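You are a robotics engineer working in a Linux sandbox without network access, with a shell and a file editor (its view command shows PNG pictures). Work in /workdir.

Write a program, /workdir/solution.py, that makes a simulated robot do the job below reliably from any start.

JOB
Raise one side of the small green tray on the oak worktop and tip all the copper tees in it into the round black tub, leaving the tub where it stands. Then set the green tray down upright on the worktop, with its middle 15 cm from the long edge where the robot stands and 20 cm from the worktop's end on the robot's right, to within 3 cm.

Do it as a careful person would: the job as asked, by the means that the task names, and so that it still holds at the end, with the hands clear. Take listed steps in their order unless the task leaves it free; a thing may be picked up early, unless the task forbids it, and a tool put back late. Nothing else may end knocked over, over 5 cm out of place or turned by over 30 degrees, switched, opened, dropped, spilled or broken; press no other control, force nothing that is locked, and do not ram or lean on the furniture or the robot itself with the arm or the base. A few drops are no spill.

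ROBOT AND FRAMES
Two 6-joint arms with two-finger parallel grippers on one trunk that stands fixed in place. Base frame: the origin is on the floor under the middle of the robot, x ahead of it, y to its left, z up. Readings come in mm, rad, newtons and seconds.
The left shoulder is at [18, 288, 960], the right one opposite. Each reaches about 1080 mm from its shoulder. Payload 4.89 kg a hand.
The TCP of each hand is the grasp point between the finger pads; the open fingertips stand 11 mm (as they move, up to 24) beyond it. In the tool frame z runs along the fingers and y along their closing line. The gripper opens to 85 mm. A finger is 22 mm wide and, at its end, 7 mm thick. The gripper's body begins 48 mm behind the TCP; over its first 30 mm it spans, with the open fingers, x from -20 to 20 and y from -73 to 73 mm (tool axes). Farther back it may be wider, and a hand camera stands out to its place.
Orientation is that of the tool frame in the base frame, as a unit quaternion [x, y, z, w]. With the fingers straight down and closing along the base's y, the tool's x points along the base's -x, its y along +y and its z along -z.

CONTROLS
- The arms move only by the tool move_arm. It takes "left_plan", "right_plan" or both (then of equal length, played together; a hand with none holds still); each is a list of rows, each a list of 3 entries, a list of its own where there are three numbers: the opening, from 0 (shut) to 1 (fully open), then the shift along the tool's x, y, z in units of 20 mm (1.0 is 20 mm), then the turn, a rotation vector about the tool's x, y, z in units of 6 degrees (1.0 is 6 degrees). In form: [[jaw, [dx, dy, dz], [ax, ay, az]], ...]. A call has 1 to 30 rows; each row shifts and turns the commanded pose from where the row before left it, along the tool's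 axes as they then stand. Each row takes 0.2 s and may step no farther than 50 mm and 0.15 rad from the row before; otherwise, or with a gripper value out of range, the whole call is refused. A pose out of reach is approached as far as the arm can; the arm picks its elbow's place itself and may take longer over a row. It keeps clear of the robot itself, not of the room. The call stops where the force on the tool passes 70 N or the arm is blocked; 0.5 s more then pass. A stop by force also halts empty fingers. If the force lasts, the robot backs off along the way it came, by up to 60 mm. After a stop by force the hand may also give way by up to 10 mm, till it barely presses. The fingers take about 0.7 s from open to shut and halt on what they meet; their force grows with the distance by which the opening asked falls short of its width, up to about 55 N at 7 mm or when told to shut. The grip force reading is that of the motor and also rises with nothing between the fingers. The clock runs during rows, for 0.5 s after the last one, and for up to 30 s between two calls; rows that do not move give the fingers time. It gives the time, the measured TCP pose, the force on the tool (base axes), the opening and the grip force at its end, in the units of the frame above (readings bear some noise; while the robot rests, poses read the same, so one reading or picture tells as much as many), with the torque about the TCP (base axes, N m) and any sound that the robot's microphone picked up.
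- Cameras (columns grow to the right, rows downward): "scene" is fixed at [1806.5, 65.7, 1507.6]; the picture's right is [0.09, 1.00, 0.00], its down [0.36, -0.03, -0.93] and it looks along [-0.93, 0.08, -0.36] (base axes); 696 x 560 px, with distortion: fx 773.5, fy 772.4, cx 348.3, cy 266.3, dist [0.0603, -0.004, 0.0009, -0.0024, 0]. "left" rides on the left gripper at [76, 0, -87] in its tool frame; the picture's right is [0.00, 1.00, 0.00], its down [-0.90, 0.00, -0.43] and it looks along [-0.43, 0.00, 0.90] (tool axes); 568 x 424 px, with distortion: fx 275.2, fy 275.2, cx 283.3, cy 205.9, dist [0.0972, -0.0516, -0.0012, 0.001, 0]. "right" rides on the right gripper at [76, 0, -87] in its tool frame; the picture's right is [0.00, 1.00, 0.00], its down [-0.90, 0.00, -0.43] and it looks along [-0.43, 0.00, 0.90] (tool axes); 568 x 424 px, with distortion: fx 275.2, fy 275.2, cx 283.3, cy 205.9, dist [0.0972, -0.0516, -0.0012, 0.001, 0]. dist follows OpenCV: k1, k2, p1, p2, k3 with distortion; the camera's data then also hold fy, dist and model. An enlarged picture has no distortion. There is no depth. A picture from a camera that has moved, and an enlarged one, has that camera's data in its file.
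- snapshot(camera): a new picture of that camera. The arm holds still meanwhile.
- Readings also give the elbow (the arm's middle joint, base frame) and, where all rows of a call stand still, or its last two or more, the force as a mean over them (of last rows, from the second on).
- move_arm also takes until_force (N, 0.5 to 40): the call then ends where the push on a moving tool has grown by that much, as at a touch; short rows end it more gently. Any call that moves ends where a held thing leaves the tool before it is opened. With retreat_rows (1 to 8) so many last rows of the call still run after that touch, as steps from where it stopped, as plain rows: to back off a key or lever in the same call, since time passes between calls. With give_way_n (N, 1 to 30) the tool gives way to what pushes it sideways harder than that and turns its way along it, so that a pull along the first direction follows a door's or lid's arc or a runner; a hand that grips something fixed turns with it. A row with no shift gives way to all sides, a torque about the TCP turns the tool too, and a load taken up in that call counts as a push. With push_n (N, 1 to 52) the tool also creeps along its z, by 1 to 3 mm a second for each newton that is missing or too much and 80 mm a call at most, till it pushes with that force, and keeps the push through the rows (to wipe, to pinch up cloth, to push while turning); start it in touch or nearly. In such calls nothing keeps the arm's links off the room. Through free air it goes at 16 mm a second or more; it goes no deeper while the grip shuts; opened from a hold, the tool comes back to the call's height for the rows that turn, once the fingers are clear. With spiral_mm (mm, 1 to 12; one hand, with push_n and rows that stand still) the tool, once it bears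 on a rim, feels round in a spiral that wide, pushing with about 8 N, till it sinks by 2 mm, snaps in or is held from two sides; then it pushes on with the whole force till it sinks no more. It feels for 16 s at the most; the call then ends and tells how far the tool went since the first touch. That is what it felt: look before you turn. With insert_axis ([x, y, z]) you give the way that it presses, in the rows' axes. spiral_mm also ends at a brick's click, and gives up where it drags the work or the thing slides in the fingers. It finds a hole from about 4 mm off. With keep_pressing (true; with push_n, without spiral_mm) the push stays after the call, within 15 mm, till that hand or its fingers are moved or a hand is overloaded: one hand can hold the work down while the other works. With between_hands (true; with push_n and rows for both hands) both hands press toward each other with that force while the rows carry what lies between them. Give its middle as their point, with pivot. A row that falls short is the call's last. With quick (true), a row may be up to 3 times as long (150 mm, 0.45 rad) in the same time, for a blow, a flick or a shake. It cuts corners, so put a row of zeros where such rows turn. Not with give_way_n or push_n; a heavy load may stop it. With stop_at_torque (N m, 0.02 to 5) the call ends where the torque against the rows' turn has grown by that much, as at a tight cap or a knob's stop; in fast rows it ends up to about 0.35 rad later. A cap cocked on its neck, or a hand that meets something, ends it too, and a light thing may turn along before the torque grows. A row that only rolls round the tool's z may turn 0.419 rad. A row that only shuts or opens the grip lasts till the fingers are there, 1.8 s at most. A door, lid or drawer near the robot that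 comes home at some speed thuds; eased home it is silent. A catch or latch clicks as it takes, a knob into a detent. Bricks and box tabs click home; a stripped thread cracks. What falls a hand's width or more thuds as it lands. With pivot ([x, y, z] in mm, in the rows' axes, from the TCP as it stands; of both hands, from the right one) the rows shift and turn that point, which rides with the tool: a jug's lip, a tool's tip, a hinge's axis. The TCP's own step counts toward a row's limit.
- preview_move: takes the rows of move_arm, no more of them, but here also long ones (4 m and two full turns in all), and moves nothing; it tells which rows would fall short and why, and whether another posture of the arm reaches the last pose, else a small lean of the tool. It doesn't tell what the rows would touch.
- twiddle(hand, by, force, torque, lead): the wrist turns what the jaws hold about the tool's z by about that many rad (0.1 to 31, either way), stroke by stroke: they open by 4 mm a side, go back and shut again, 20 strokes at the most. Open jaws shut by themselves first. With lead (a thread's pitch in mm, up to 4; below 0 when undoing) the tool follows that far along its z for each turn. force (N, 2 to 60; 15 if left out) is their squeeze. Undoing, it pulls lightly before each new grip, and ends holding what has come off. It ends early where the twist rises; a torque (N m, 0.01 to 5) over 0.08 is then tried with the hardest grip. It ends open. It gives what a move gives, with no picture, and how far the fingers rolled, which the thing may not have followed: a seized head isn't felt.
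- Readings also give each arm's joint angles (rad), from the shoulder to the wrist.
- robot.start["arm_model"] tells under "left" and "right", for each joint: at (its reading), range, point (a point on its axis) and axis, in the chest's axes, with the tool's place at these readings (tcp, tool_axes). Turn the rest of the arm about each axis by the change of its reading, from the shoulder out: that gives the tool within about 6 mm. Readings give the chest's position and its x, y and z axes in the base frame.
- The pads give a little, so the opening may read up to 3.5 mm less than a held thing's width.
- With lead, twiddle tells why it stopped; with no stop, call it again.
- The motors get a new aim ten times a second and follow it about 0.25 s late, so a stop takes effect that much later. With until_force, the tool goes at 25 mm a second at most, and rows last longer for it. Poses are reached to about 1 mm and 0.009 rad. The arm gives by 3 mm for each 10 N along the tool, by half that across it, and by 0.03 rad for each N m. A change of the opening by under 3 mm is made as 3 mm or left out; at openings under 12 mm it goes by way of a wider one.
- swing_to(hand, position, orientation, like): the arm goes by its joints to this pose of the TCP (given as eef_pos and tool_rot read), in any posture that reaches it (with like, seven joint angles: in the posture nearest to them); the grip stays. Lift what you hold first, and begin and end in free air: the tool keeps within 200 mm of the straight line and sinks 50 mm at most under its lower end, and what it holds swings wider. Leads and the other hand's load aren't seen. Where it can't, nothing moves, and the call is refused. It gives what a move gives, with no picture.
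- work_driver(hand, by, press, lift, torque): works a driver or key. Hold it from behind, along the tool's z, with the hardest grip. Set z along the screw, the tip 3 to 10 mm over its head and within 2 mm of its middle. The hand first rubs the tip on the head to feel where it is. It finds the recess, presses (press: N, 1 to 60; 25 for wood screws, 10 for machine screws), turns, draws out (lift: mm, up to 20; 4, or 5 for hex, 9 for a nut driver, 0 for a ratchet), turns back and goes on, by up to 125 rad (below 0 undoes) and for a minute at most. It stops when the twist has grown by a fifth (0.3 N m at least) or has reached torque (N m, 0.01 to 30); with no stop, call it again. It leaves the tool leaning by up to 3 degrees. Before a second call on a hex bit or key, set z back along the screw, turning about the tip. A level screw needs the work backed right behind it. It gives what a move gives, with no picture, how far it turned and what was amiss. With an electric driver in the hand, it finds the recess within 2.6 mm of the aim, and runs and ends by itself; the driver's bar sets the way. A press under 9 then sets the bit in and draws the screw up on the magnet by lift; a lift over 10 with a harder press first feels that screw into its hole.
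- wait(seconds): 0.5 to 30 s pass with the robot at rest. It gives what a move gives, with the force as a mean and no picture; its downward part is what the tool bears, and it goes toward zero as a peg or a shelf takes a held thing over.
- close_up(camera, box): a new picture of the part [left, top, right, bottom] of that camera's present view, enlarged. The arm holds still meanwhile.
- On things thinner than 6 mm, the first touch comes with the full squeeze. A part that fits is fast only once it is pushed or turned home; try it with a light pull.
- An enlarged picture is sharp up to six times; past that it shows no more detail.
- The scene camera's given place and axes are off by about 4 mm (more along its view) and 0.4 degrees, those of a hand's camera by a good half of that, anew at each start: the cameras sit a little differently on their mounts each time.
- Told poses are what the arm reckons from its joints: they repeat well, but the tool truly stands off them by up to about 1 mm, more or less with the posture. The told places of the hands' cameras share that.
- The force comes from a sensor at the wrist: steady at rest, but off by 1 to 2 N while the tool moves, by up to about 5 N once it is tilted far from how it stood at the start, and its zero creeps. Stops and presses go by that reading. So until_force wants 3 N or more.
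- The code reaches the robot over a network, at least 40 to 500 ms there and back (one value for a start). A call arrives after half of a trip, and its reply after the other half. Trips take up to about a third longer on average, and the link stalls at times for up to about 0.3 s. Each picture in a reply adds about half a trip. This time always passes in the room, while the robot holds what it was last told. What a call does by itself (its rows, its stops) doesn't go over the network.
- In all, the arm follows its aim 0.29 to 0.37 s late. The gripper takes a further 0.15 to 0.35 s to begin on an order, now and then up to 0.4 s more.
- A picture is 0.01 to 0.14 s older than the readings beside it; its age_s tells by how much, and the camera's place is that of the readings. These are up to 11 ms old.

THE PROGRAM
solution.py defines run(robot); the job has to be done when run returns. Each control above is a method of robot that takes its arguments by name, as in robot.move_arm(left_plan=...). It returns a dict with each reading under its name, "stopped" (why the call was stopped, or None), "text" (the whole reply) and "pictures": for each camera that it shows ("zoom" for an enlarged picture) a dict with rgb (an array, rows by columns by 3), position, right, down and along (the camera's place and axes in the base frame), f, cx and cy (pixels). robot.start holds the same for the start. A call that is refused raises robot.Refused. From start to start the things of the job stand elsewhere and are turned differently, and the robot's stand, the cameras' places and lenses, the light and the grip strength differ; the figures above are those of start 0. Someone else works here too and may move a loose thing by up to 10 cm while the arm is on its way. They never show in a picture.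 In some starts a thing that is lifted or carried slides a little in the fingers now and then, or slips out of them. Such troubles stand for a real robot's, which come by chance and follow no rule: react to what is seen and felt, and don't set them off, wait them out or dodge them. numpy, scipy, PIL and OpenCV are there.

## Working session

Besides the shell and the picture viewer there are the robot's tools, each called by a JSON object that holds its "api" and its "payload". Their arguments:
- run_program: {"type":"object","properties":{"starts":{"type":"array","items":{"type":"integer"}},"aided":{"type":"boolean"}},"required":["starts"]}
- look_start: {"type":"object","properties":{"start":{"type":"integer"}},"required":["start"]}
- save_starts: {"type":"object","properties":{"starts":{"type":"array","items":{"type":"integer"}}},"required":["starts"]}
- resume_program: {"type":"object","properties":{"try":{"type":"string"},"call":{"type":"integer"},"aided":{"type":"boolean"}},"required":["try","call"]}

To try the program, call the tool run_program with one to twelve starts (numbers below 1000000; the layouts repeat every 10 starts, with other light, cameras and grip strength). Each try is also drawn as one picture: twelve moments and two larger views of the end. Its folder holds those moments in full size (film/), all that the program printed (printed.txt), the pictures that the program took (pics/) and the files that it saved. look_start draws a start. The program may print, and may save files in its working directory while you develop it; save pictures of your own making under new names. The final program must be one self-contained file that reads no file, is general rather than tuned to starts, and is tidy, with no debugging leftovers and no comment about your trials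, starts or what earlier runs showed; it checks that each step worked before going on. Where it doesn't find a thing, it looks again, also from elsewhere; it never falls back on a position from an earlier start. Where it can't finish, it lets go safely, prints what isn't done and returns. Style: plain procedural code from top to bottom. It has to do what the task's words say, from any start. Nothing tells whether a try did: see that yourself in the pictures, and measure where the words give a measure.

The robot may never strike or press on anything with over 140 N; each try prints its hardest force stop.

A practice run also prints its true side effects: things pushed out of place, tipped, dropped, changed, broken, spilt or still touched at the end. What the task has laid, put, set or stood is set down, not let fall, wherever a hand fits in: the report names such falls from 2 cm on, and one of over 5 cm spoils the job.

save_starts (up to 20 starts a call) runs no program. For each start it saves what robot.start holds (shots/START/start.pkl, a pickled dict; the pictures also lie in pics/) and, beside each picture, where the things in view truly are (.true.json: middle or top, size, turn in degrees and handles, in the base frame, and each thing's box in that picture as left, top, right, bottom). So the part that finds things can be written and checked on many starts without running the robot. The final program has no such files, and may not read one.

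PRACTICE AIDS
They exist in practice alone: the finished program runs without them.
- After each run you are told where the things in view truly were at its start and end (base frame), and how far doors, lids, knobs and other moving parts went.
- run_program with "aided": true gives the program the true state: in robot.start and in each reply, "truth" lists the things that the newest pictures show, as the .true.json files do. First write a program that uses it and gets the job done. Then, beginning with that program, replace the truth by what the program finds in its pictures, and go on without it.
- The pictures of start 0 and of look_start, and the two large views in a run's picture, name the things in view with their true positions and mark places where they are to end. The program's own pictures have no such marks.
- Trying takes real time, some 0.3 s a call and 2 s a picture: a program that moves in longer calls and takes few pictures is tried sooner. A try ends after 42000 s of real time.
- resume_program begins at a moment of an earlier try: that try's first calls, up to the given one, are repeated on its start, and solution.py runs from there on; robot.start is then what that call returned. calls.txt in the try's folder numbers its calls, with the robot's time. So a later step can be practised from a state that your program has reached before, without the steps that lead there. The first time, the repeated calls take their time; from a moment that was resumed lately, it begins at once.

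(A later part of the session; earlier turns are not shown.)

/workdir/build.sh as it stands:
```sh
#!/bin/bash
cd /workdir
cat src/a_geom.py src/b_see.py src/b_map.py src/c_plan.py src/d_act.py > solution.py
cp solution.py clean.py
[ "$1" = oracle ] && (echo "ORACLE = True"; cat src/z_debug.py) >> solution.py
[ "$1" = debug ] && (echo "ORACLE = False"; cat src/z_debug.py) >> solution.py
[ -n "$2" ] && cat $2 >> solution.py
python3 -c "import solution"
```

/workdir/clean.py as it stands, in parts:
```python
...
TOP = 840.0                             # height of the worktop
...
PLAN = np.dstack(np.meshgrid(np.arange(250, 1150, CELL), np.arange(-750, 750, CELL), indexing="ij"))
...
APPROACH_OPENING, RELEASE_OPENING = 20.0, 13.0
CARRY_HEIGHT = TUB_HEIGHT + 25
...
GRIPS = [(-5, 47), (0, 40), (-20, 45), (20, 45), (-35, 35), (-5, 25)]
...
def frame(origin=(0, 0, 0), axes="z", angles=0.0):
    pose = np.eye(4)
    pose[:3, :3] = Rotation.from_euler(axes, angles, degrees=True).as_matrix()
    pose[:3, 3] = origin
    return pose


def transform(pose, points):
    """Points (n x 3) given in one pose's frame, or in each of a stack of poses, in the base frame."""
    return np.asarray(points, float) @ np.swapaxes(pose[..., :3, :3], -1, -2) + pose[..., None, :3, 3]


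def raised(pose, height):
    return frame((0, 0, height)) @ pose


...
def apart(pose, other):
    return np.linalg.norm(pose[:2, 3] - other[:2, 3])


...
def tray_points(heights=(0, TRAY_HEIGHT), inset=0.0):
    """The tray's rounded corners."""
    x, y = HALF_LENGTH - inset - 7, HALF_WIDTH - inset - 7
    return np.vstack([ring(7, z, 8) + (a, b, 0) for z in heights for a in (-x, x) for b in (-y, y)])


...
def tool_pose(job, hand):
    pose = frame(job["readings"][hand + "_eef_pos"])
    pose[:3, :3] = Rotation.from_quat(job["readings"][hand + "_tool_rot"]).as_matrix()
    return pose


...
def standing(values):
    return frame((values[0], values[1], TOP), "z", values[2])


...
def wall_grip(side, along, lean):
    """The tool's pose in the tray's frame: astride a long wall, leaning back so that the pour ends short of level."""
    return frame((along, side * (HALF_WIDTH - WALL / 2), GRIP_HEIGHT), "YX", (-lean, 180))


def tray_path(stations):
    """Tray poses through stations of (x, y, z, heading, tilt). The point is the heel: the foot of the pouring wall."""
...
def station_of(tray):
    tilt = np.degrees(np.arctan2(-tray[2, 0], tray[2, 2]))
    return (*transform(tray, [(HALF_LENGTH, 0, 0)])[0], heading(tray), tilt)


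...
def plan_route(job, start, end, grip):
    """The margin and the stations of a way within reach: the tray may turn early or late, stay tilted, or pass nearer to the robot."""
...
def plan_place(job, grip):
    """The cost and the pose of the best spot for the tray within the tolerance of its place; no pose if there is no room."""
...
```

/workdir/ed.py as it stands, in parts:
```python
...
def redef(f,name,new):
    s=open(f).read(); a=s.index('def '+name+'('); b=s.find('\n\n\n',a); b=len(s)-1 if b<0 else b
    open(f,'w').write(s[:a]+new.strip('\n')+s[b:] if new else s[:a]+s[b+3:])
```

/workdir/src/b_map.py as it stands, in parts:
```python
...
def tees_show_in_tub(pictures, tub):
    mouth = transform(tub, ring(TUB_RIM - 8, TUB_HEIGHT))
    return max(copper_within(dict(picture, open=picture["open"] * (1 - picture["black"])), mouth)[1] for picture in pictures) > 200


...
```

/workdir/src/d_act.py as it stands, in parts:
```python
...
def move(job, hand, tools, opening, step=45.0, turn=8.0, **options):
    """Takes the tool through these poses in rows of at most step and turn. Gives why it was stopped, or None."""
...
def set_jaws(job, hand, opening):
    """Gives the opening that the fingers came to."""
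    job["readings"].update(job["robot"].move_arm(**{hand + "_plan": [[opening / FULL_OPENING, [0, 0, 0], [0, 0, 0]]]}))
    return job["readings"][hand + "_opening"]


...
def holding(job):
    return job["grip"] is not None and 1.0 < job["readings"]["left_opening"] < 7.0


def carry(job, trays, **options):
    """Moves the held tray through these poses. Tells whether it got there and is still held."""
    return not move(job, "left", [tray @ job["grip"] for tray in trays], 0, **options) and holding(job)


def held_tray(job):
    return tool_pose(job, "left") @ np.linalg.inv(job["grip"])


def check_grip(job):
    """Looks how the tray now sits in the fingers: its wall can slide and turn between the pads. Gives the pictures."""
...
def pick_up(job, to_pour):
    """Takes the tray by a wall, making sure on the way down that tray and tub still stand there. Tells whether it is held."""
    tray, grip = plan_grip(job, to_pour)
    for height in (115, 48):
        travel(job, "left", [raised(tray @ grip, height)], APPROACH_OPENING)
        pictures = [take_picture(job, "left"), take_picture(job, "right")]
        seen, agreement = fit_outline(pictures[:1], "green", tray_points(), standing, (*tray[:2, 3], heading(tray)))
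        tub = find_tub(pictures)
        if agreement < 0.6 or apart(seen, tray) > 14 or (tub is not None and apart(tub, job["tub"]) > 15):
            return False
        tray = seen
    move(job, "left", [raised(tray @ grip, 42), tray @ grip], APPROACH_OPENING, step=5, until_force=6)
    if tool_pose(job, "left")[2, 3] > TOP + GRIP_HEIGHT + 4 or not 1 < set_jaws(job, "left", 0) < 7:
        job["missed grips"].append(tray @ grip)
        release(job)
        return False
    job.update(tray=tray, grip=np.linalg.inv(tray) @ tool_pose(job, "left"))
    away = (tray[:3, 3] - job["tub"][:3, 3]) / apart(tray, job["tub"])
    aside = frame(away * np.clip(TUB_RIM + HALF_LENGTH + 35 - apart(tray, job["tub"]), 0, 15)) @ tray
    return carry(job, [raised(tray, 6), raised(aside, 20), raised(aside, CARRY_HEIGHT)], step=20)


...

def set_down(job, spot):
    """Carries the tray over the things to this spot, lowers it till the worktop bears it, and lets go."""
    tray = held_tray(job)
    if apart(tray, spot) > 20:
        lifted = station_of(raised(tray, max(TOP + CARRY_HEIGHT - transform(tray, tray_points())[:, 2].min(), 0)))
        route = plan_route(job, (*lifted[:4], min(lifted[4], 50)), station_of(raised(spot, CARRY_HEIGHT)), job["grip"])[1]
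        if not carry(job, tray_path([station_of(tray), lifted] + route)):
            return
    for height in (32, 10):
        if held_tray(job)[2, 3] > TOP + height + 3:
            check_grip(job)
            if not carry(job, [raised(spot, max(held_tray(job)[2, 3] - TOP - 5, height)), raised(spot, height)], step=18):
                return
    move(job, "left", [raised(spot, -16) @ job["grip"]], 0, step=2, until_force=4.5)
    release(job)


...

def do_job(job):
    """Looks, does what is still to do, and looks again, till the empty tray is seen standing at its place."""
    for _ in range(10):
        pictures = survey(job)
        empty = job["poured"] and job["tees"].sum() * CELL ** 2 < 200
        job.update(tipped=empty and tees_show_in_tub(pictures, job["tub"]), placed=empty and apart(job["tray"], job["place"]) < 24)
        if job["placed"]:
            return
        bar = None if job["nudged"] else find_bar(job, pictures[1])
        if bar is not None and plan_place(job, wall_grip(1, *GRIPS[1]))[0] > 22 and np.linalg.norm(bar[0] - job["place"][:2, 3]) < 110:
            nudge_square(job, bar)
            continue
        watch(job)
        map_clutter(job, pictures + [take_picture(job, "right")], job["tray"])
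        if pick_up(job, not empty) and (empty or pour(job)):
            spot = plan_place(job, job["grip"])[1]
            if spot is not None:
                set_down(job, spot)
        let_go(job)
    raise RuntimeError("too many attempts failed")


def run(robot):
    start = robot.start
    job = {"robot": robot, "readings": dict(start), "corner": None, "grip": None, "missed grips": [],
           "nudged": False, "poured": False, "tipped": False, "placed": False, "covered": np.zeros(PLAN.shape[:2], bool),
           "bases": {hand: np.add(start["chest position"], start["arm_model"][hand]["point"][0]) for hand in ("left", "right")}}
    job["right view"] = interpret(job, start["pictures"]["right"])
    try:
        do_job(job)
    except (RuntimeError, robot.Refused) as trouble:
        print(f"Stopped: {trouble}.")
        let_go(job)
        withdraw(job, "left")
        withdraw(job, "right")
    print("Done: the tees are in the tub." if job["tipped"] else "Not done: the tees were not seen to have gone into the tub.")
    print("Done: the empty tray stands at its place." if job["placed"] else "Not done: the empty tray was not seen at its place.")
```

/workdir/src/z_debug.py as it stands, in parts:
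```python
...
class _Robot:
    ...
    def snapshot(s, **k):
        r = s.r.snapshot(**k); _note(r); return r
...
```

```bash
cd /workdir && cat runs/011_start101/log.txt | cut -c1-200; cat runs/011_start101/printed.txt
```

```text
  mv 2.8 left 6 [629.1, 161.1, 1191.0] F [0.3, -0.2, -0.3] open 85.2 0.0  
  mv 5.2 right 8 [610.2, -360.9, 1190.2] F [-0.3, 0.1, 0.6] open 85.2 0.0  
find_corner (484.4 -397.1 840.0 h-359.9)
   fit black 3 (600.5 64.5 840.0 h-360.0) 0.71
find_tub 3 (600.5 64.5 840.0 h-360.0) None
   fit green 3 (576.5 301.7 840.0 h-90.3) 1.00
find_tray 3 (576.5 301.7 840.0 h-90.3) None
   copper 5094
   copper 0
find_tees 4928
find_bar [[678.0, -218.0], [678.0, -362.0]] None
   plan_place 145.6 None dt 0.1
  mv 9.8 right 12 [678.0, -290.1, 988.1] F [0.0, 0.3, 0.6] open 60.4 0.1  
find_bar [[675.0, -218.0], [675.0, -362.0]] None
  mv 11.5 right 3 [677.3, -289.6, 897.6] F [0.0, 0.6, 0.9] open 45.2 0.0  
  mv 13.4 right 6 [678.2, -290.8, 868.4] F [-0.4, 0.0, 0.3] open 45.2 0.1  
  mv 15.0 right 1 [678.3, -289.9, 868.7] F [0.0, 0.4, 0.2] open 22.0 50.6  
  mv 17.3 right 8 [710.0, -305.7, 868.5] F [-0.6, 0.9, 1.6] open 22.0 50.6  
  mv 18.7 right 1 [710.1, -306.1, 867.6] F [-0.4, 0.2, 0.5] open 45.2 0.1  
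== nudge_square None
  mv 20.6 right 6 [709.7, -305.8, 999.0] F [0.2, -0.1, 0.0] open 45.2 0.1  
  mv 22.4 left 1 [630.7, 159.3, 1188.8] F [0.2, 0.3, -0.5] open 85.2 0.1  
  mv 25.6 right 12 [611.1, -359.8, 1190.1] F [0.2, 0.0, 0.3] open 85.2 0.1  
   fit black 6 (600.3 64.8 840.0 h-360.0) 0.70
find_tub 6 (600.3 64.8 840.0 h-360.0) None
   fit green 6 (576.3 302.0 840.0 h-90.3) 1.00
find_tray 6 (576.3 302.0 840.0 h-90.3) None
   copper 4962
   copper 0
find_tees 4788
  mv 28.5 right 4 [668.5, -346.3, 1170.6] F [-1.5, -1.2, 1.0] open 85.2 0.1  
   plan_place 19.6 (622.0 -202.8 840.0 h-90.0) dt 0.1
   plan_pour 14.0 (-190, 0) dt 0.2
   plan_place 9.8 (628.0 -196.8 840.0 h-90.0) dt 0.1
   plan_pour 13.2 (-210, 0) dt 0.1
   plan_place 25.5 (625.0 -211.8 840.0 h-90.0) dt 0.1
   plan_pour 14.4 (-180, 0) dt 0.2
   plan_place 13.9 (634.0 -196.8 840.0 h-125.0) dt 0.1
   plan_pour 7.7 (-210, 0) dt 0.1
   plan_place 12.0 (634.0 -196.8 840.0 h-120.0) dt 0.1
   plan_pour 13.6 (-200, 0) dt 0.1
   plan_place 5.0 (631.0 -196.8 840.0 h-100.0) dt 0.1
   plan_pour -12.0 (-210, 90) dt 0.1
   plan_place 5.0 (631.0 -196.8 840.0 h-100.0) dt 0.1
   plan_pour 15.6 (-210, 0) dt 0.2
   plan_place 5.0 (631.0 -196.8 840.0 h-100.0) dt 0.1
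   plan_pour 15.2 (-200, 0) dt 0.1
   plan_place 5.0 (631.0 -196.8 840.0 h-100.0) dt 0.1
   plan_pour 16.0 (-220, 0) dt 0.1
   plan_place 5.0 (631.0 -196.8 840.0 h-100.0) dt 0.1
   plan_pour 9.7 (-200, 0) dt 0.1
   plan_place 6.4 (634.0 -196.8 840.0 h-100.0) dt 0.1
   plan_pour 15.6 (-210, 0) dt 0.2
   plan_place 5.0 (631.0 -196.8 840.0 h-100.0) dt 0.1
   plan_pour -10.1 (-190, 90) dt 0.1
plan_grip (576.3 302.0 840.0 h-270.3) [ -5.   -63.75  31.  ] lean 47 dt 2.4
  mv 34.6 left 13 [640.4, 296.3, 986.0] F [1.6, 0.2, -0.7] open 19.6 0.2  
   fit green 9 (573.2 300.4 840.0 h-270.1) 0.99
   fit black 9 (585.6 129.4 840.0 h-360.0) 0.29
find_tub 9 None None
  mv 36.5 left 2 [637.0, 295.3, 919.6] F [1.2, 0.1, -0.4] open 19.6 0.0  
   fit green 11 (573.7 300.2 840.0 h-270.1) 0.98
   fit black 11 (585.3 129.0 840.0 h-360.0) 0.31
find_tub 11 None None
  mv 40.1 left 11 [637.6, 295.5, 870.4] F [1.6, 0.3, -0.6] open 19.6 0.1  
  mv 41.5 left 1 [637.5, 295.6, 870.4] F [1.2, 0.3, -0.1] open 2.4 45.0  
  mv 43.6 left 7 [637.4, 296.2, 970.3] F [1.6, 0.6, -3.3] open 2.4 45.9  
== pick_up True
   plan_pour 15.6 (-210, 0) dt 0.2
  mv 48.7 left 21 [673.8, 94.7, 1026.6] F [0.4, 0.4, -2.3] open 2.4 45.4  
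   fit green 13 (659.4 29.2 1000.2 h-210.2) 0.95
check_grip [ -6.3 -63.9  32.9] lean 46.1 centre [ 646.4   36.7 1013.4] tilt 48.8 None
   fit black 13 (598.6 67.3 840.0 h-360.0) 0.55
find_tub 13 (598.6 67.3 840.0 h-360.0) None
   plan_pour 18.0 (-210, 0) dt 0.2
  mv 53.2 left 14 [638.4, 118.2, 977.4] F [0.4, 0.3, -2.7] open 2.4 45.4  
  mv 60.0 left 30 [602.7, 138.3, 975.5] F [0.1, 0.8, -2.4] open 2.4 45.2  ['heard: thud']
  mv 63.8 left 15 [588.6, 146.8, 983.1] F [0.7, 1.0, -2.5] open 2.4 45.4  
  mv 68.5 left 20 [671.7, 98.2, 1030.7] F [0.2, 0.5, -1.3] open 2.4 45.1  
   fit green 15 (658.9 31.8 1004.1 h-210.1) 0.92
check_grip [ -5.8 -63.9  34.1] lean 45.6 centre [ 645.7   39.5 1017.1] tilt 49.7 None
   fit black 15 (590.1 69.7 840.0 h-360.0) 0.62
find_tub 15 (590.1 69.7 840.0 h-360.0) None
   copper 0
== pour True
   plan_place 7.0 (631.0 -196.8 840.0 h-100.0) dt 0.1
  mv 75.9 left 29 [568.7, -179.8, 974.5] F [-0.5, 0.3, -1.5] open 2.4 46.1  
   fit green 17 (630.4 -197.3 934.7 h-99.9) 0.91
check_grip [ -2.6 -63.9  40.1] lean 40.4 centre [ 630.8 -195.3  954.6] tilt 5.7 None
  mv 78.2 left 5 [569.0, -183.2, 912.5] F [-0.3, 0.0, -0.9] open 2.4 45.0  
   fit green 19 (631.8 -195.9 871.7 h-99.9) 0.92
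check_grip [  0.2 -63.9  41. ] lean 37.3 centre [ 631.9 -194.9  891.7] tilt 2.7 None
  mv 79.9 left 2 [568.7, -185.9, 891.0] F [-0.3, 0.2, -1.1] open 2.4 45.4  
  mv 81.5 left 13 [568.0, -185.9, 887.5] F [-0.4, -0.6, 0.7] open 2.4 45.5 stopped in row 5 (left hand): the force on the tool changed by as much as was asked; the c 
  mv 82.8 left 1 [568.0, -186.0, 887.6] F [0.1, 0.0, 0.1] open 12.8 0.1  
== set_down None
  mv 84.6 left 5 [567.5, -185.9, 999.7] F [-0.5, -0.2, -0.5] open 12.8 0.1  
  mv 87.5 left 11 [630.7, 160.2, 1189.6] F [0.5, -0.1, -0.4] open 85.2 0.1  
  mv 89.1 right 4 [610.1, -360.6, 1190.4] F [0.5, -0.5, 0.5] open 85.2 0.2  
   fit black 21 (591.4 67.3 840.0 h-360.0) 0.75
find_tub 21 (591.4 67.3 840.0 h-360.0) None
   fit green 21 (631.6 -203.4 840.0 h-99.7) 0.86
find_tray 21 (631.6 -203.4 840.0 h-99.7) None
   copper 0
   copper 0
find_tees 0
   copper 3079
   copper 729
Done: the tees are in the tub.
Done: the empty tray stands at its place.
```

```bash
cd /workdir && for d in runs/0*_start*/; do if [ -f $d/log.txt ]; then echo -n "$d "; grep -E "check_grip" $d/log.txt | sed -E 's/check_grip \[ *([-0-9.]+) +[-0-9.]+ +([-0-9.]+) *\] lean ([-0-9.]+).*/(\1,\2,\3)/' | tr '\n' ' '; grep -E "force on the tool changed" $d/log.txt | tail -1 | sed -E 's/.*left [0-9]+ \[[-0-9.]+, [-0-9.]+, ([0-9.]+)\].*open ([0-9.]+) ([0-9.]+).*/ final \1 F \3/' | tr '\n' ' '; echo; fi; done | cut -c1-220; ls runs | wc -l
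```

```text
runs/004_start12/ 48.3 left [692.6, -244.8, 881.5] F [0.4, 0.6, -3.0] T [-0.29, -0.07, 0.04] open 2.3 32.7 [0.494, 0.99, 0.0, 1.066, 2.492, 0.899, 2.217] stopped in row 4 (left hand): the force on the tool changed by as 
runs/004_start15/ 51.7 left [746.0, -295.5, 888.1] F [0.6, -0.1, -0.1] T [-0.35, 0.12, -0.05] open 2.3 30.9 [0.515, 1.199, 0.0, 0.634, 2.3, 0.902, 2.25] stopped in row 3 (left hand): the force on the tool changed by as m
runs/004_start16/ 61.8 left [692.7, -245.2, 885.4] F [-0.9, 1.4, 1.4] T [-0.05, -0.06, 0.13] open 2.4 45.1 [0.496, 0.983, 0.0, 1.068, 2.491, 0.902, 2.22] stopped in row 3 (left hand): the force on the tool changed by as 
runs/004_start17/ 66.2 left [693.5, -245.2, 874.8] F [-0.7, -1.0, 0.7] T [0.38, -0.11, 0.09] open 2.4 34.1 [0.494, 0.998, 0.0, 1.07, 2.513, 0.895, 2.225] stopped in row 7 (left hand): the force on the tool changed by as 
runs/004_start19/ 51.4 left [693.9, -244.6, 870.9] F [0.3, -2.0, -1.0] T [-0.04, -0.04, 0.08] open 2.4 37.7 [0.494, 1.004, 0.0, 1.072, 2.519, 0.901, 2.224] stopped in row 9 (left hand): the force on the tool changed by a
runs/004_start3/ 54.3 left [742.9, -295.7, 870.6] F [-1.1, -0.6, -2.6] T [-0.2, -0.17, 0.12] open 2.2 31.9 [0.518, 1.211, 0.0, 0.651, 2.325, 0.906, 2.253] stopped in row 10 (left hand): the force on the tool changed by a
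runs/004_start5/ 56.1 left [742.9, -294.6, 881.8] F [-1.7, -0.1, 2.3] T [0.35, -0.23, 0.17] open 2.4 40.1 [0.518, 1.197, 0.0, 0.644, 2.297, 0.911, 2.244] stopped in row 3 (left hand): the force on the tool changed by as 
runs/004_start6/ 49.7 left [694.0, -244.7, 881.8] F [-1.4, 0.5, 1.1] T [0.05, -0.14, 0.13] open 2.4 28.8 [0.494, 0.99, 0.0, 1.066, 2.499, 0.901, 2.224] stopped in row 4 (left hand): the force on the tool changed by as mu
runs/004_start7/ 67.0 left [694.8, -245.2, 881.0] F [-0.3, 2.0, 0.9] T [-0.05, -0.04, -0.06] open 2.3 34.9 [0.496, 0.991, 0.0, 1.059, 2.491, 0.906, 2.224] stopped in row 4 (left hand): the force on the tool changed by as
runs/004_start9/ 52.4 left [695.2, -245.6, 883.3] F [-1.7, 0.0, 0.9] T [-0.1, -0.16, 0.14] open 2.4 31.0 [0.494, 0.991, 0.0, 1.061, 2.496, 0.901, 2.227] stopped in row 4 (left hand): the force on the tool changed by as m
runs/006_start10/ (16.,36.7,42.1) (17.4,31.2,42.0) (16.8,33.7,39.7) (26.2,22.,30.4) (27.,18.8,23.6)  final 874.3 F 23.2 
runs/006_start4/ (-6.6,37.,45.9) (5.4,27.7,40.7) (6.3,27.5,40.4) (11.,27.7,35.3) (10.8,29.8,34.0)  final 877.2 F 32.6 
runs/006_start7/ (1.4,34.4,42.7) (3.7,33.2,39.5) (3.3,33.5,39.0) (8.,31.4,30.8) (5.,34.1,33.8)  final 877.7 F 35.6 
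runs/007_start16/ (4.7,30.7,36.9) (0.1,29.1,41.8) (-1.1,29.6,42.3) (4.,30.7,37.4) (4.4,31.1,37.3) (-6.6,41.4,40.0) (1.2,31.1,38.4) (-0.8,33.8,36.2) (-2.1,32.4,40.5) (6.8,32.7,30.3)  final 884.1 F 44.7 
runs/007_start18/ (4.7,28.4,39.1) (1.2,27.6,42.1) (1.,28.,42.0) (5.1,27.3,39.9) (3.8,29.3,39.8) (5.2,27.7,39.9) (4.3,29.4,39.9) (5.2,29.2,38.7) (3.9,29.8,39.9) (5.6,28.2,39.4) (4.4,29.4,39.9) (5.,28.2,39.3) (3.3,30.2,39.
runs/007_start23/  final 887.1 F 0.1 
runs/007_start30/ (21.9,30.8,42.1) (22.3,26.7,41.6) (22.9,29.1,42.2) (23.3,28.9,41.3) (12.2,25.,40.9) (6.2,27.7,43.1) (6.,29.8,41.3) (10.4,28.4,38.8) (10.6,30.5,36.5)  final 874.5 F 23.5 
runs/007_start31/ (5.5,32.4,41.3) (7.5,30.,38.4) (7.3,31.3,38.5) (4.6,41.7,36.1) (3.5,43.8,36.3) (9.9,29.4,38.5) (6.3,29.2,41.1) (3.,28.9,41.5) (5.8,32.2,37.2) (6.7,33.3,35.0)  final 877.4 F 24.8 
runs/007_start32/ (8.1,31.3,37.9) (5.4,26.,45.9) (3.1,30.8,43.1) (8.6,46.2,24.7) (11.9,59.2,15.2)  final 898.7 F 39.1 
runs/007_start34/ (-0.4,35.1,41.7) (1.8,33.,38.3) (1.5,33.1,38.4) (-1.9,38.6,39.8) (-4.4,44.2,38.3) (9.2,34.7,32.2) (6.1,37.,35.7)  final 876.0 F 22.5 
runs/007_start35/ (-0.8,36.1,42.7) (1.5,33.8,39.4) (3.6,31.8,39.3) (3.,31.5,39.9) (6.3,34.5,35.3)  final 876.5 F 24.8 
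runs/010_start40/ (-0.9,29.2,46.3) (0.1,28.5,45.8) (2.1,31.9,45.9) (0.7,34.2,44.3)  final 874.6 F 22.6 
runs/010_start41/ (-0.4,30.,47.4) (0.4,29.3,47.4) (-2.3,29.5,50.9) (-3.3,28.3,52.8)  final 878.3 F 36.7 
runs/010_start42/ (-18.3,44.5,46.7) (-18.1,44.2,46.7) (-14.5,47.6,44.4) (-13.5,50.5,42.0)  final 890.2 F 55.1 
runs/010_start43/ (-4.5,31.1,47.3) (-3.4,31.5,46.7) (-4.1,34.3,45.7) (-4.7,35.5,44.9) (-5.5,32.6,46.4) (-4.8,35.5,44.3)  final 874.7 F 48.4 
runs/010_start44/ (-5.9,35.9,47.1) (-12.7,38.7,42.7) (-10.8,41.4,39.7) (-11.5,42.1,40.0)  final 881.8 F 49.9 
runs/010_start45/ (-2.,34.9,39.2) (-5.7,36.7,35.5) (-2.,43.2,31.8) (-2.1,44.2,31.0)  final 887.4 F 33.8 
runs/010_start46/ (-5.9,31.4,47.6) (-5.3,30.8,47.5) (-1.5,37.7,41.5) (-2.7,39.1,41.5)  final 879.5 F 30.7 
runs/010_start47/ (-5.3,32.7,47.0) (-5.1,33.4,47.0) (-0.,32.8,42.9) (-2.6,37.2,42.8)  final 875.9 F 39.8 
runs/010_start48/ (-1.8,25.1,47.5) (-1.6,25.3,47.4) (-1.7,25.9,46.7) (-1.5,29.3,43.2)  final 875.4 F 48.8 
runs/010_start49/ (-8.9,24.7,46.7) (-3.7,29.3,47.0) (-3.3,33.5,44.7) (-4.7,35.3,44.6)  final 874.2 F 37.7 
runs/011_start100/ (-7.1,38.7,41.2) (-7.5,38.3,42.5) (-9.2,49.4,34.5) (-7.8,51.6,32.4)  final 892.7 F 36.9 
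runs/011_start101/ (-6.3,32.9,46.1) (-5.8,34.1,45.6) (-2.6,40.1,40.4) (0.2,41.,37.3)  final 887.5 F 45.5 
runs/011_start102/ (-9.7,25.,48.2) (-7.6,31.8,48.3) (-1.,31.8,44.4) (0.6,34.,41.5)  final 878.8 F 52.5 
runs/011_start103/ (-7.,33.9,46.5) (-11.4,37.1,45.1) (-12.4,62.1,39.6) (-18.6,67.9,45.6)  final 899.9 F 55.5 
runs/011_start104/ (-7.2,32.9,47.9) (-6.7,32.5,47.8) (-4.5,35.6,45.1) (-1.7,35.9,42.4)  final 877.1 F 36.9 
runs/011_start105/ (3.6,30.8,39.4) (3.7,31.4,39.3) (3.3,36.4,33.3) (4.,36.8,31.9)  final 880.9 F 46.8 
runs/011_start106/ (-4.6,29.4,47.7) (-5.1,27.9,47.3) (-3.5,30.3,44.0) (-3.,31.6,42.2)  final 880.0 F 38.9 
runs/011_start107/ (-6.2,37.1,46.7) (-10.1,33.2,45.4) (-10.1,33.1,44.1) (-10.3,38.,42.1)  final 877.6 F 31.9 
runs/011_start108/ (-8.5,27.,47.1) (-8.2,27.5,47.1) (-3.1,29.2,43.0) (-1.2,30.5,40.4)  final 880.5 F 30.7 
runs/011_start109/ (-8.3,42.1,45.5) (-13.2,43.9,39.4) (-6.8,46.8,32.6) (-9.9,58.3,32.6)  final 896.7 F 42.2 
45
```

View /workdir/runs/011_start103/film.png

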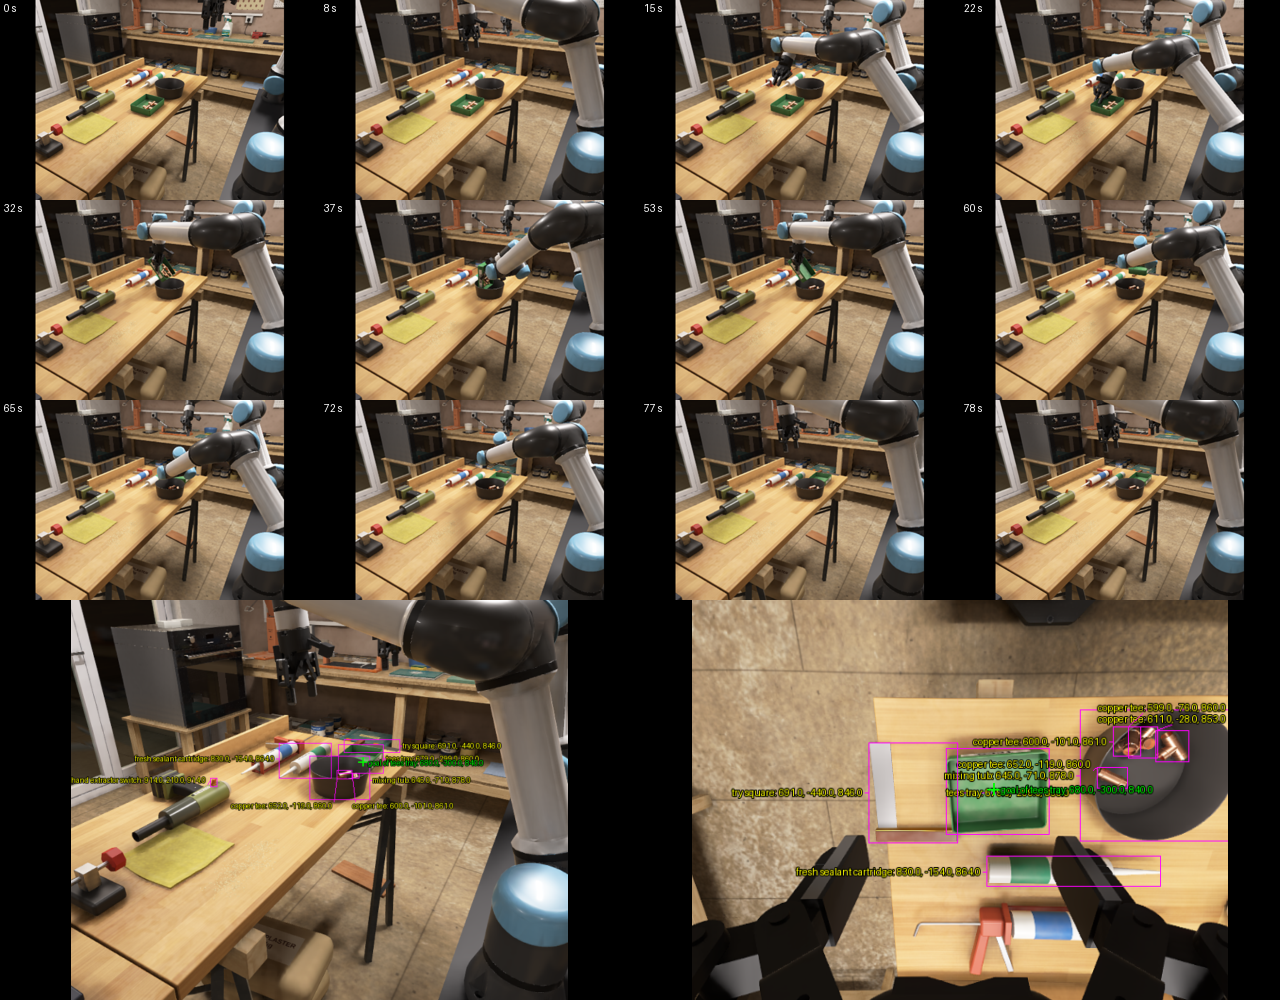

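```bash
cd /workdir && cut -c1-160 runs/011_start103/calls.txt; grep -A14 "== pour" runs/011_start103/log.txt | cut -c1-170
```

```text
1 2.2 s move_arm
2 4.2 s move_arm
3 4.5 s snapshot
4 5.0 s snapshot
5 8.0 s move_arm
6 8.3 s snapshot
7 14.8 s move_arm
8 15.1 s snapshot
9 15.5 s snapshot
10 17.3 s move_arm
11 17.6 s snapshot
12 18.1 s snapshot
13 21.6 s move_arm
14 23.3 s move_arm
15 25.4 s move_arm
16 31.7 s move_arm
17 32.0 s snapshot
18 32.4 s snapshot
19 37.0 s move_arm
20 44.0 s move_arm
21 47.9 s move_arm
22 52.8 s move_arm
23 53.1 s snapshot
24 53.6 s snapshot
25 60.0 s move_arm
26 60.3 s snapshot
27 60.8 s snapshot
28 62.7 s move_arm
29 63.0 s snapshot
30 63.5 s snapshot
31 65.2 s move_arm
32 68.4 s move_arm
33 69.9 s move_arm
34 71.8 s move_arm
35 75.3 s move_arm
36 77.1 s move_arm
37 77.4 s snapshot
38 77.8 s snapshot
== pour True
   plan_place 3.1 (679.5 -298.7 840.0 h-85.0) dt 0.1
  mv 60.0 left 25 [614.3, -291.8, 976.8] F [0.2, -0.1, -1.6] open 2.3 55.1  
   fit green 14 (679.8 -304.3 916.2 h-84.9) 0.88
check_grip [-12.4 -64.1  62.1] lean 39.6 centre [ 679.6 -302.4  936.1] tilt 5.5 None
  mv 62.7 left 4 [614.7, -292.8, 934.3] F [1.0, 0.0, -1.4] open 2.3 55.1  
   fit green 16 (679.6 -298.3 864.9 h-84.9) 0.87
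check_grip [-18.6 -64.1  67.9] lean 45.6 centre [ 679.8 -300.4  884.8] tilt 6.1 None
  mv 65.2 left 2 [614.1, -285.0, 917.3] F [1.2, -0.6, -1.7] open 2.3 55.1  
  mv 68.4 left 13 [614.0, -285.3, 899.9] F [0.7, -0.5, -0.6] open 2.3 55.5 stopped in row 12 (left hand): the force on the tool changed by as much as was asked; the  
  mv 69.9 left 1 [614.0, -285.4, 900.0] F [0.5, 0.3, -0.8] open 12.8 0.0  
== set_down None
  mv 71.8 left 5 [613.9, -285.5, 999.7] F [0.9, 0.6, -1.2] open 12.8 0.1  
  mv 75.3 left 13 [631.2, 161.7, 1187.9] F [1.1, 0.0, 0.8] open 85.3 0.1  
  mv 77.1 right 4 [610.0, -360.5, 1190.3] F [0.6, -0.1, 0.0] open 85.3 0.0  
```

```bash
cd /workdir && cat > x_slide.py <<'EOF'

def run(robot):
    start = robot.start
    job = {"robot": robot, "readings": dict(start), "grip": None}
    def show(tag):
        r = robot.snapshot(camera="left")
        t = [t for t in r["truth"] if t["name"] == "tees tray"][0]
        T = tool_pose(job, "left")
        print(tag, job["readings"]["t"], (np.linalg.inv(T) @ np.r_[t["centre"], 1])[:3].round(1), t["tilt"], job["readings"]["left_opening"])
    show("start")
    a = tool_pose(job, "left")
    grip = frame((-11.4, -64.2, 37.1), "YX", (-45.1, 180))
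    job["grip"] = grip
    st = station_of(held_tray(job))
    path = tray_path([st, station_of(raised(standing((679.5, -298.7, -85)), CARRY_HEIGHT))])
    for k in range(0, len(path), 4):
        carry(job, path[k:k + 4], step=8, turn=2.2)
        show("k%d" % k)
EOF
./build.sh none x_slide.py && echo ok
```

```text
ok
```

{"api": "resume_program", "payload": {"try": "runs/011_start103", "call": 24, "aided": true}}

```text
start 103: the program ran to its end; ended at 76 s after 13 calls; force stops 0; side effects: tee tray is still touched; picture: runs/012_start103/film.png
truly, at the start (base frame, mm): tees tray middle [670.0, 150.0, 860.0], turned 90.0 degrees; mixing tub middle [648.0, -71.0, 878.0], turned -70.0 degrees; copper tee middle [629.0, 114.0, 852.0], turned 86.0 degrees; copper tee middle [667.0, 117.0, 852.0], turned 90.0 degrees; copper tee middle [631.0, 168.0, 852.0], turned 91.0 degrees; copper tee middle [670.0, 171.0, 852.0], turned 90.0 degrees; oak worktop top [830.0, 100.0, 840.0], turned 90.0 degrees
truly, at the end (base frame, mm): tees tray middle [679.0, -307.0, 932.0], turned -85.0 degrees; mixing tub middle [645.0, -71.0, 878.0], turned -70.0 degrees; copper tee middle [600.0, -101.0, 861.0], turned -35.0 degrees; copper tee middle [652.0, -119.0, 860.0], turned -115.0 degrees; oak worktop top [830.0, 100.0, 840.0], turned 90.0 degrees; try square middle [691.0, -440.0, 846.0], turned 90.0 degrees; fresh sealant cartridge middle [830.0, -154.0, 864.0], turned 90.0 degrees; loaded sealant cartridge middle [950.0, -104.0, 868.0], turned 90.0 degrees; sealant gun middle [1005.0, -243.0, 866.0], turned 90.0 degrees; sealant gun trigger middle [1025.0, -268.0, 854.0], turned to -0.0 degrees (shut 0.0, open 22.0)
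truly, parts that move: hand extractor switch turns from 0 (shut) to 40 (open) degrees: -0 at the start, -0 to -0 on the way, -0 at the end; sealant gun trigger turns from 0 (shut) to 22 (open) degrees: -0 at the start, -0 to -0 on the way, -0 at the end
start 53.6 [ -3.9 -64.   22.3] 48 2.3
k0 57.1 [ -4.3 -63.7  21.2] 41 2.3
k4 60.9 [ -4.1 -63.5  27.6] 30 2.3
k8 64.6 [ -4.5 -63.8  28. ] 22 2.3
k12 68.4 [ -6.9 -63.4  33.3] 12 2.3
k16 72.3 [-17.7 -62.5  45.1] 8 2.3
k20 75.4 [-17.7 -62.1  45.7] 4 2.3
```

```bash
cd /workdir && cat ed.py && cp -r src src_v11 && python3 - <<'EOF'
import re
p="src/d_act.py"; s=open(p).read()
old=s[s.index("def set_down(job, spot):"):s.index("def do_job(job):")]
new='''def carry_toward(job, spot, legs):
    """Carries the tray, above the things, along one or both legs of a route to this spot. Tells whether it is still held."""
    tray = held_tray(job)
    lifted = station_of(raised(tray, max(TOP + CARRY_HEIGHT - transform(tray, tray_points())[:, 2].min(), 0)))
    route = plan_route(job, (*lifted[:4], min(lifted[4], 50)), station_of(raised(spot, CARRY_HEIGHT)), job["grip"])[1]
    return carry(job, tray_path([station_of(tray), lifted] + route[:legs + 1]))


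def set_down(job, spot):
    """Takes the tray to this spot in stages, looking at the grip after each, and lets go once the worktop bears it."""
    for legs in (1, 2):
        if apart(held_tray(job), spot) > 20:
            if not carry_toward(job, spot, legs):
                return
            check_grip(job)
    for height in (32, 10):
        if held_tray(job)[2, 3] > TOP + height + 3:
            if not carry(job, [raised(spot, max(held_tray(job)[2, 3] - TOP - 5, height)), raised(spot, height)], step=18):
                return
            if height > 10:
                check_grip(job)
    touch_down(job)
    job["set down"] = True


def touch_down(job):
    """Lowers the hand till the tray that it holds meets something, and lets go."""
    tool = tool_pose(job, "left")
    move(job, "left", [raised(tool, TOP + 15 - tool[2, 3])], 0, step=2, until_force=4.5)
    release(job)


def release(job):
    set_jaws(job, "left", RELEASE_OPENING)
    job["grip"] = None


def let_go(job):
    """Frees the left hand: a tray that it still holds goes back where it stood, or else straight down."""
    if holding(job):
        set_down(job, job["tray"])
    if holding(job):
        touch_down(job)
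    if job["grip"] is not None:
        release(job)


'''
s=s.replace(old,new)
s=s.replace('''    job.update(tray=tray, grip=np.linalg.inv(tray) @ tool_pose(job, "left"))
''','''    job.update({"tray": tray, "grip": np.linalg.inv(tray) @ tool_pose(job, "left"), "set down": False})
''')
s=s.replace('''        job.update(tipped=empty and tees_show_in_tub(pictures, job["tub"]), placed=empty and apart(job["tray"], job["place"]) < 24)
''','''        job["tipped"] = empty and tees_show_in_tub(pictures, job["tub"])
        job["placed"] = empty and job["set down"] and apart(job["tray"], job["place"]) < 24
''')
s=s.replace('''           "nudged": False, "poured": False, "tipped": False, "placed": False, "covered": np.zeros(PLAN.shape[:2], bool),
''','''           "nudged": False, "poured": False, "set down": False, "tipped": False, "placed": False,
           "covered": np.zeros(PLAN.shape[:2], bool),
''')
open(p,"w").write(s)
EOF
./build.sh debug && echo built
```

```text
def sub(f,*pairs):
    s=open(f).read()
    for a,b in pairs:
        assert s.count(a)==1,(f,a); s=s.replace(a,b)
    open(f,'w').write(s)
def redef(f,name,new):
    s=open(f).read(); a=s.index('def '+name+'('); b=s.find('\n\n\n',a); b=len(s)-1 if b<0 else b
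    open(f,'w').write(s[:a]+new.strip('\n')+s[b:] if new else s[:a]+s[b+3:])
built
```

```bash
cd /workdir && python3 - <<'EOF'
from ed import *
redef("src/d_act.py","carry_toward",'''
def carry_toward(job, spot, legs):
    """Carries the tray, above the things, along one or both legs of a route to this spot. Tells whether it is still held."""
    check_grip(job)
    tray = held_tray(job)
    lifted = station_of(raised(tray, max(TOP + CARRY_HEIGHT - transform(tray, tray_points())[:, 2].min(), 0)))
    route = plan_route(job, (*lifted[:4], min(lifted[4], 50)), station_of(raised(spot, CARRY_HEIGHT)), job["grip"])[1]
    return carry(job, tray_path([station_of(tray), lifted] + route[:legs + 1]))
''')
redef("src/d_act.py","set_down",'''
def set_down(job, spot):
    """Takes the tray to this spot in stages, looking at the grip before each, and lets go once the worktop bears it."""
    if apart(held_tray(job), spot) > 20 and not (carry_toward(job, spot, 1) and carry_toward(job, spot, 2)):
        return
    for height in (32, 10):
        if held_tray(job)[2, 3] > TOP + height + 3:
            check_grip(job)
            if not carry(job, [raised(spot, max(held_tray(job)[2, 3] - TOP - 5, height)), raised(spot, height)], step=18):
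                return
    touch_down(job)
    job["set down"] = True
''')
EOF
cat > x_fault.py <<'EOF'

# practice harness: makes faults of its own to try the recovery code; chosen by the tray's layout
_F = {"kind": None, "done": False, "surveys": 0}
_survey0, _carry0 = survey, carry
def survey(job):
    p = _survey0(job)
    if _F["kind"] is None:
        _F["kind"] = KINDS[min(KINDS, key=lambda k: np.hypot(*(np.array(k) - job["tray"][:2, 3])))]
        print("fault:", _F["kind"])
    if not _F["done"] and _F["kind"] in ("tray moved", "tub moved") and (job["nudged"] or plan_place(job, wall_grip(1, *GRIPS[1]))[0] <= 22):
        _F["done"] = True
        if _F["kind"] == "tray moved":
            job["tray"] = frame((-45, 70, 0)) @ job["tray"] @ frame(angles=15); job["tees"] = np.roll(job["tees"], (-22, 35), (0, 1))
        else:
            job["tub"] = frame((50, -60, 0)) @ job["tub"]
    return p
def carry(job, trays, **o):
    import sys
    who = sys._getframe(1).f_code.co_name; legs = sys._getframe(1).f_locals.get("legs"); k = _F["kind"]
    cut = None
    if not _F["done"]:
        if k == "drop at lift" and who == "pick_up": cut = [trays[0], trays[1], raised(trays[1], 30)]
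        if k == "drop at top" and who == "pick_up": cut = trays
        if k == "drop on way" and who == "pour": cut = trays[:len(trays) // 5]
        if k == "drop late" and legs == 2: cut = trays[:int(len(trays) * 0.8)]
        if k == "drop over place" and who == "set_down": cut = [held_tray(job)]
    if cut is None: return _carry0(job, trays, **o)
    _F["done"] = True
    _carry0(job, cut, **o); set_jaws(job, "left", 14); set_jaws(job, "left", 0)
    print("dropped at", held_tray(job)[:3, 3].round(), "holding", holding(job))
    return holding(job)
KINDS = {(714, 252): "drop at lift", (576, 302): "drop over place", (621, 221): "tray moved", (673, 154): "drop late",
         (585, 254): "drop at top", (673, 241): "tub moved", (657, 249): "drop on way", (625, 197): "drop over place"}
EOF
./build.sh debug x_fault.py && echo built
```

```text
built
```

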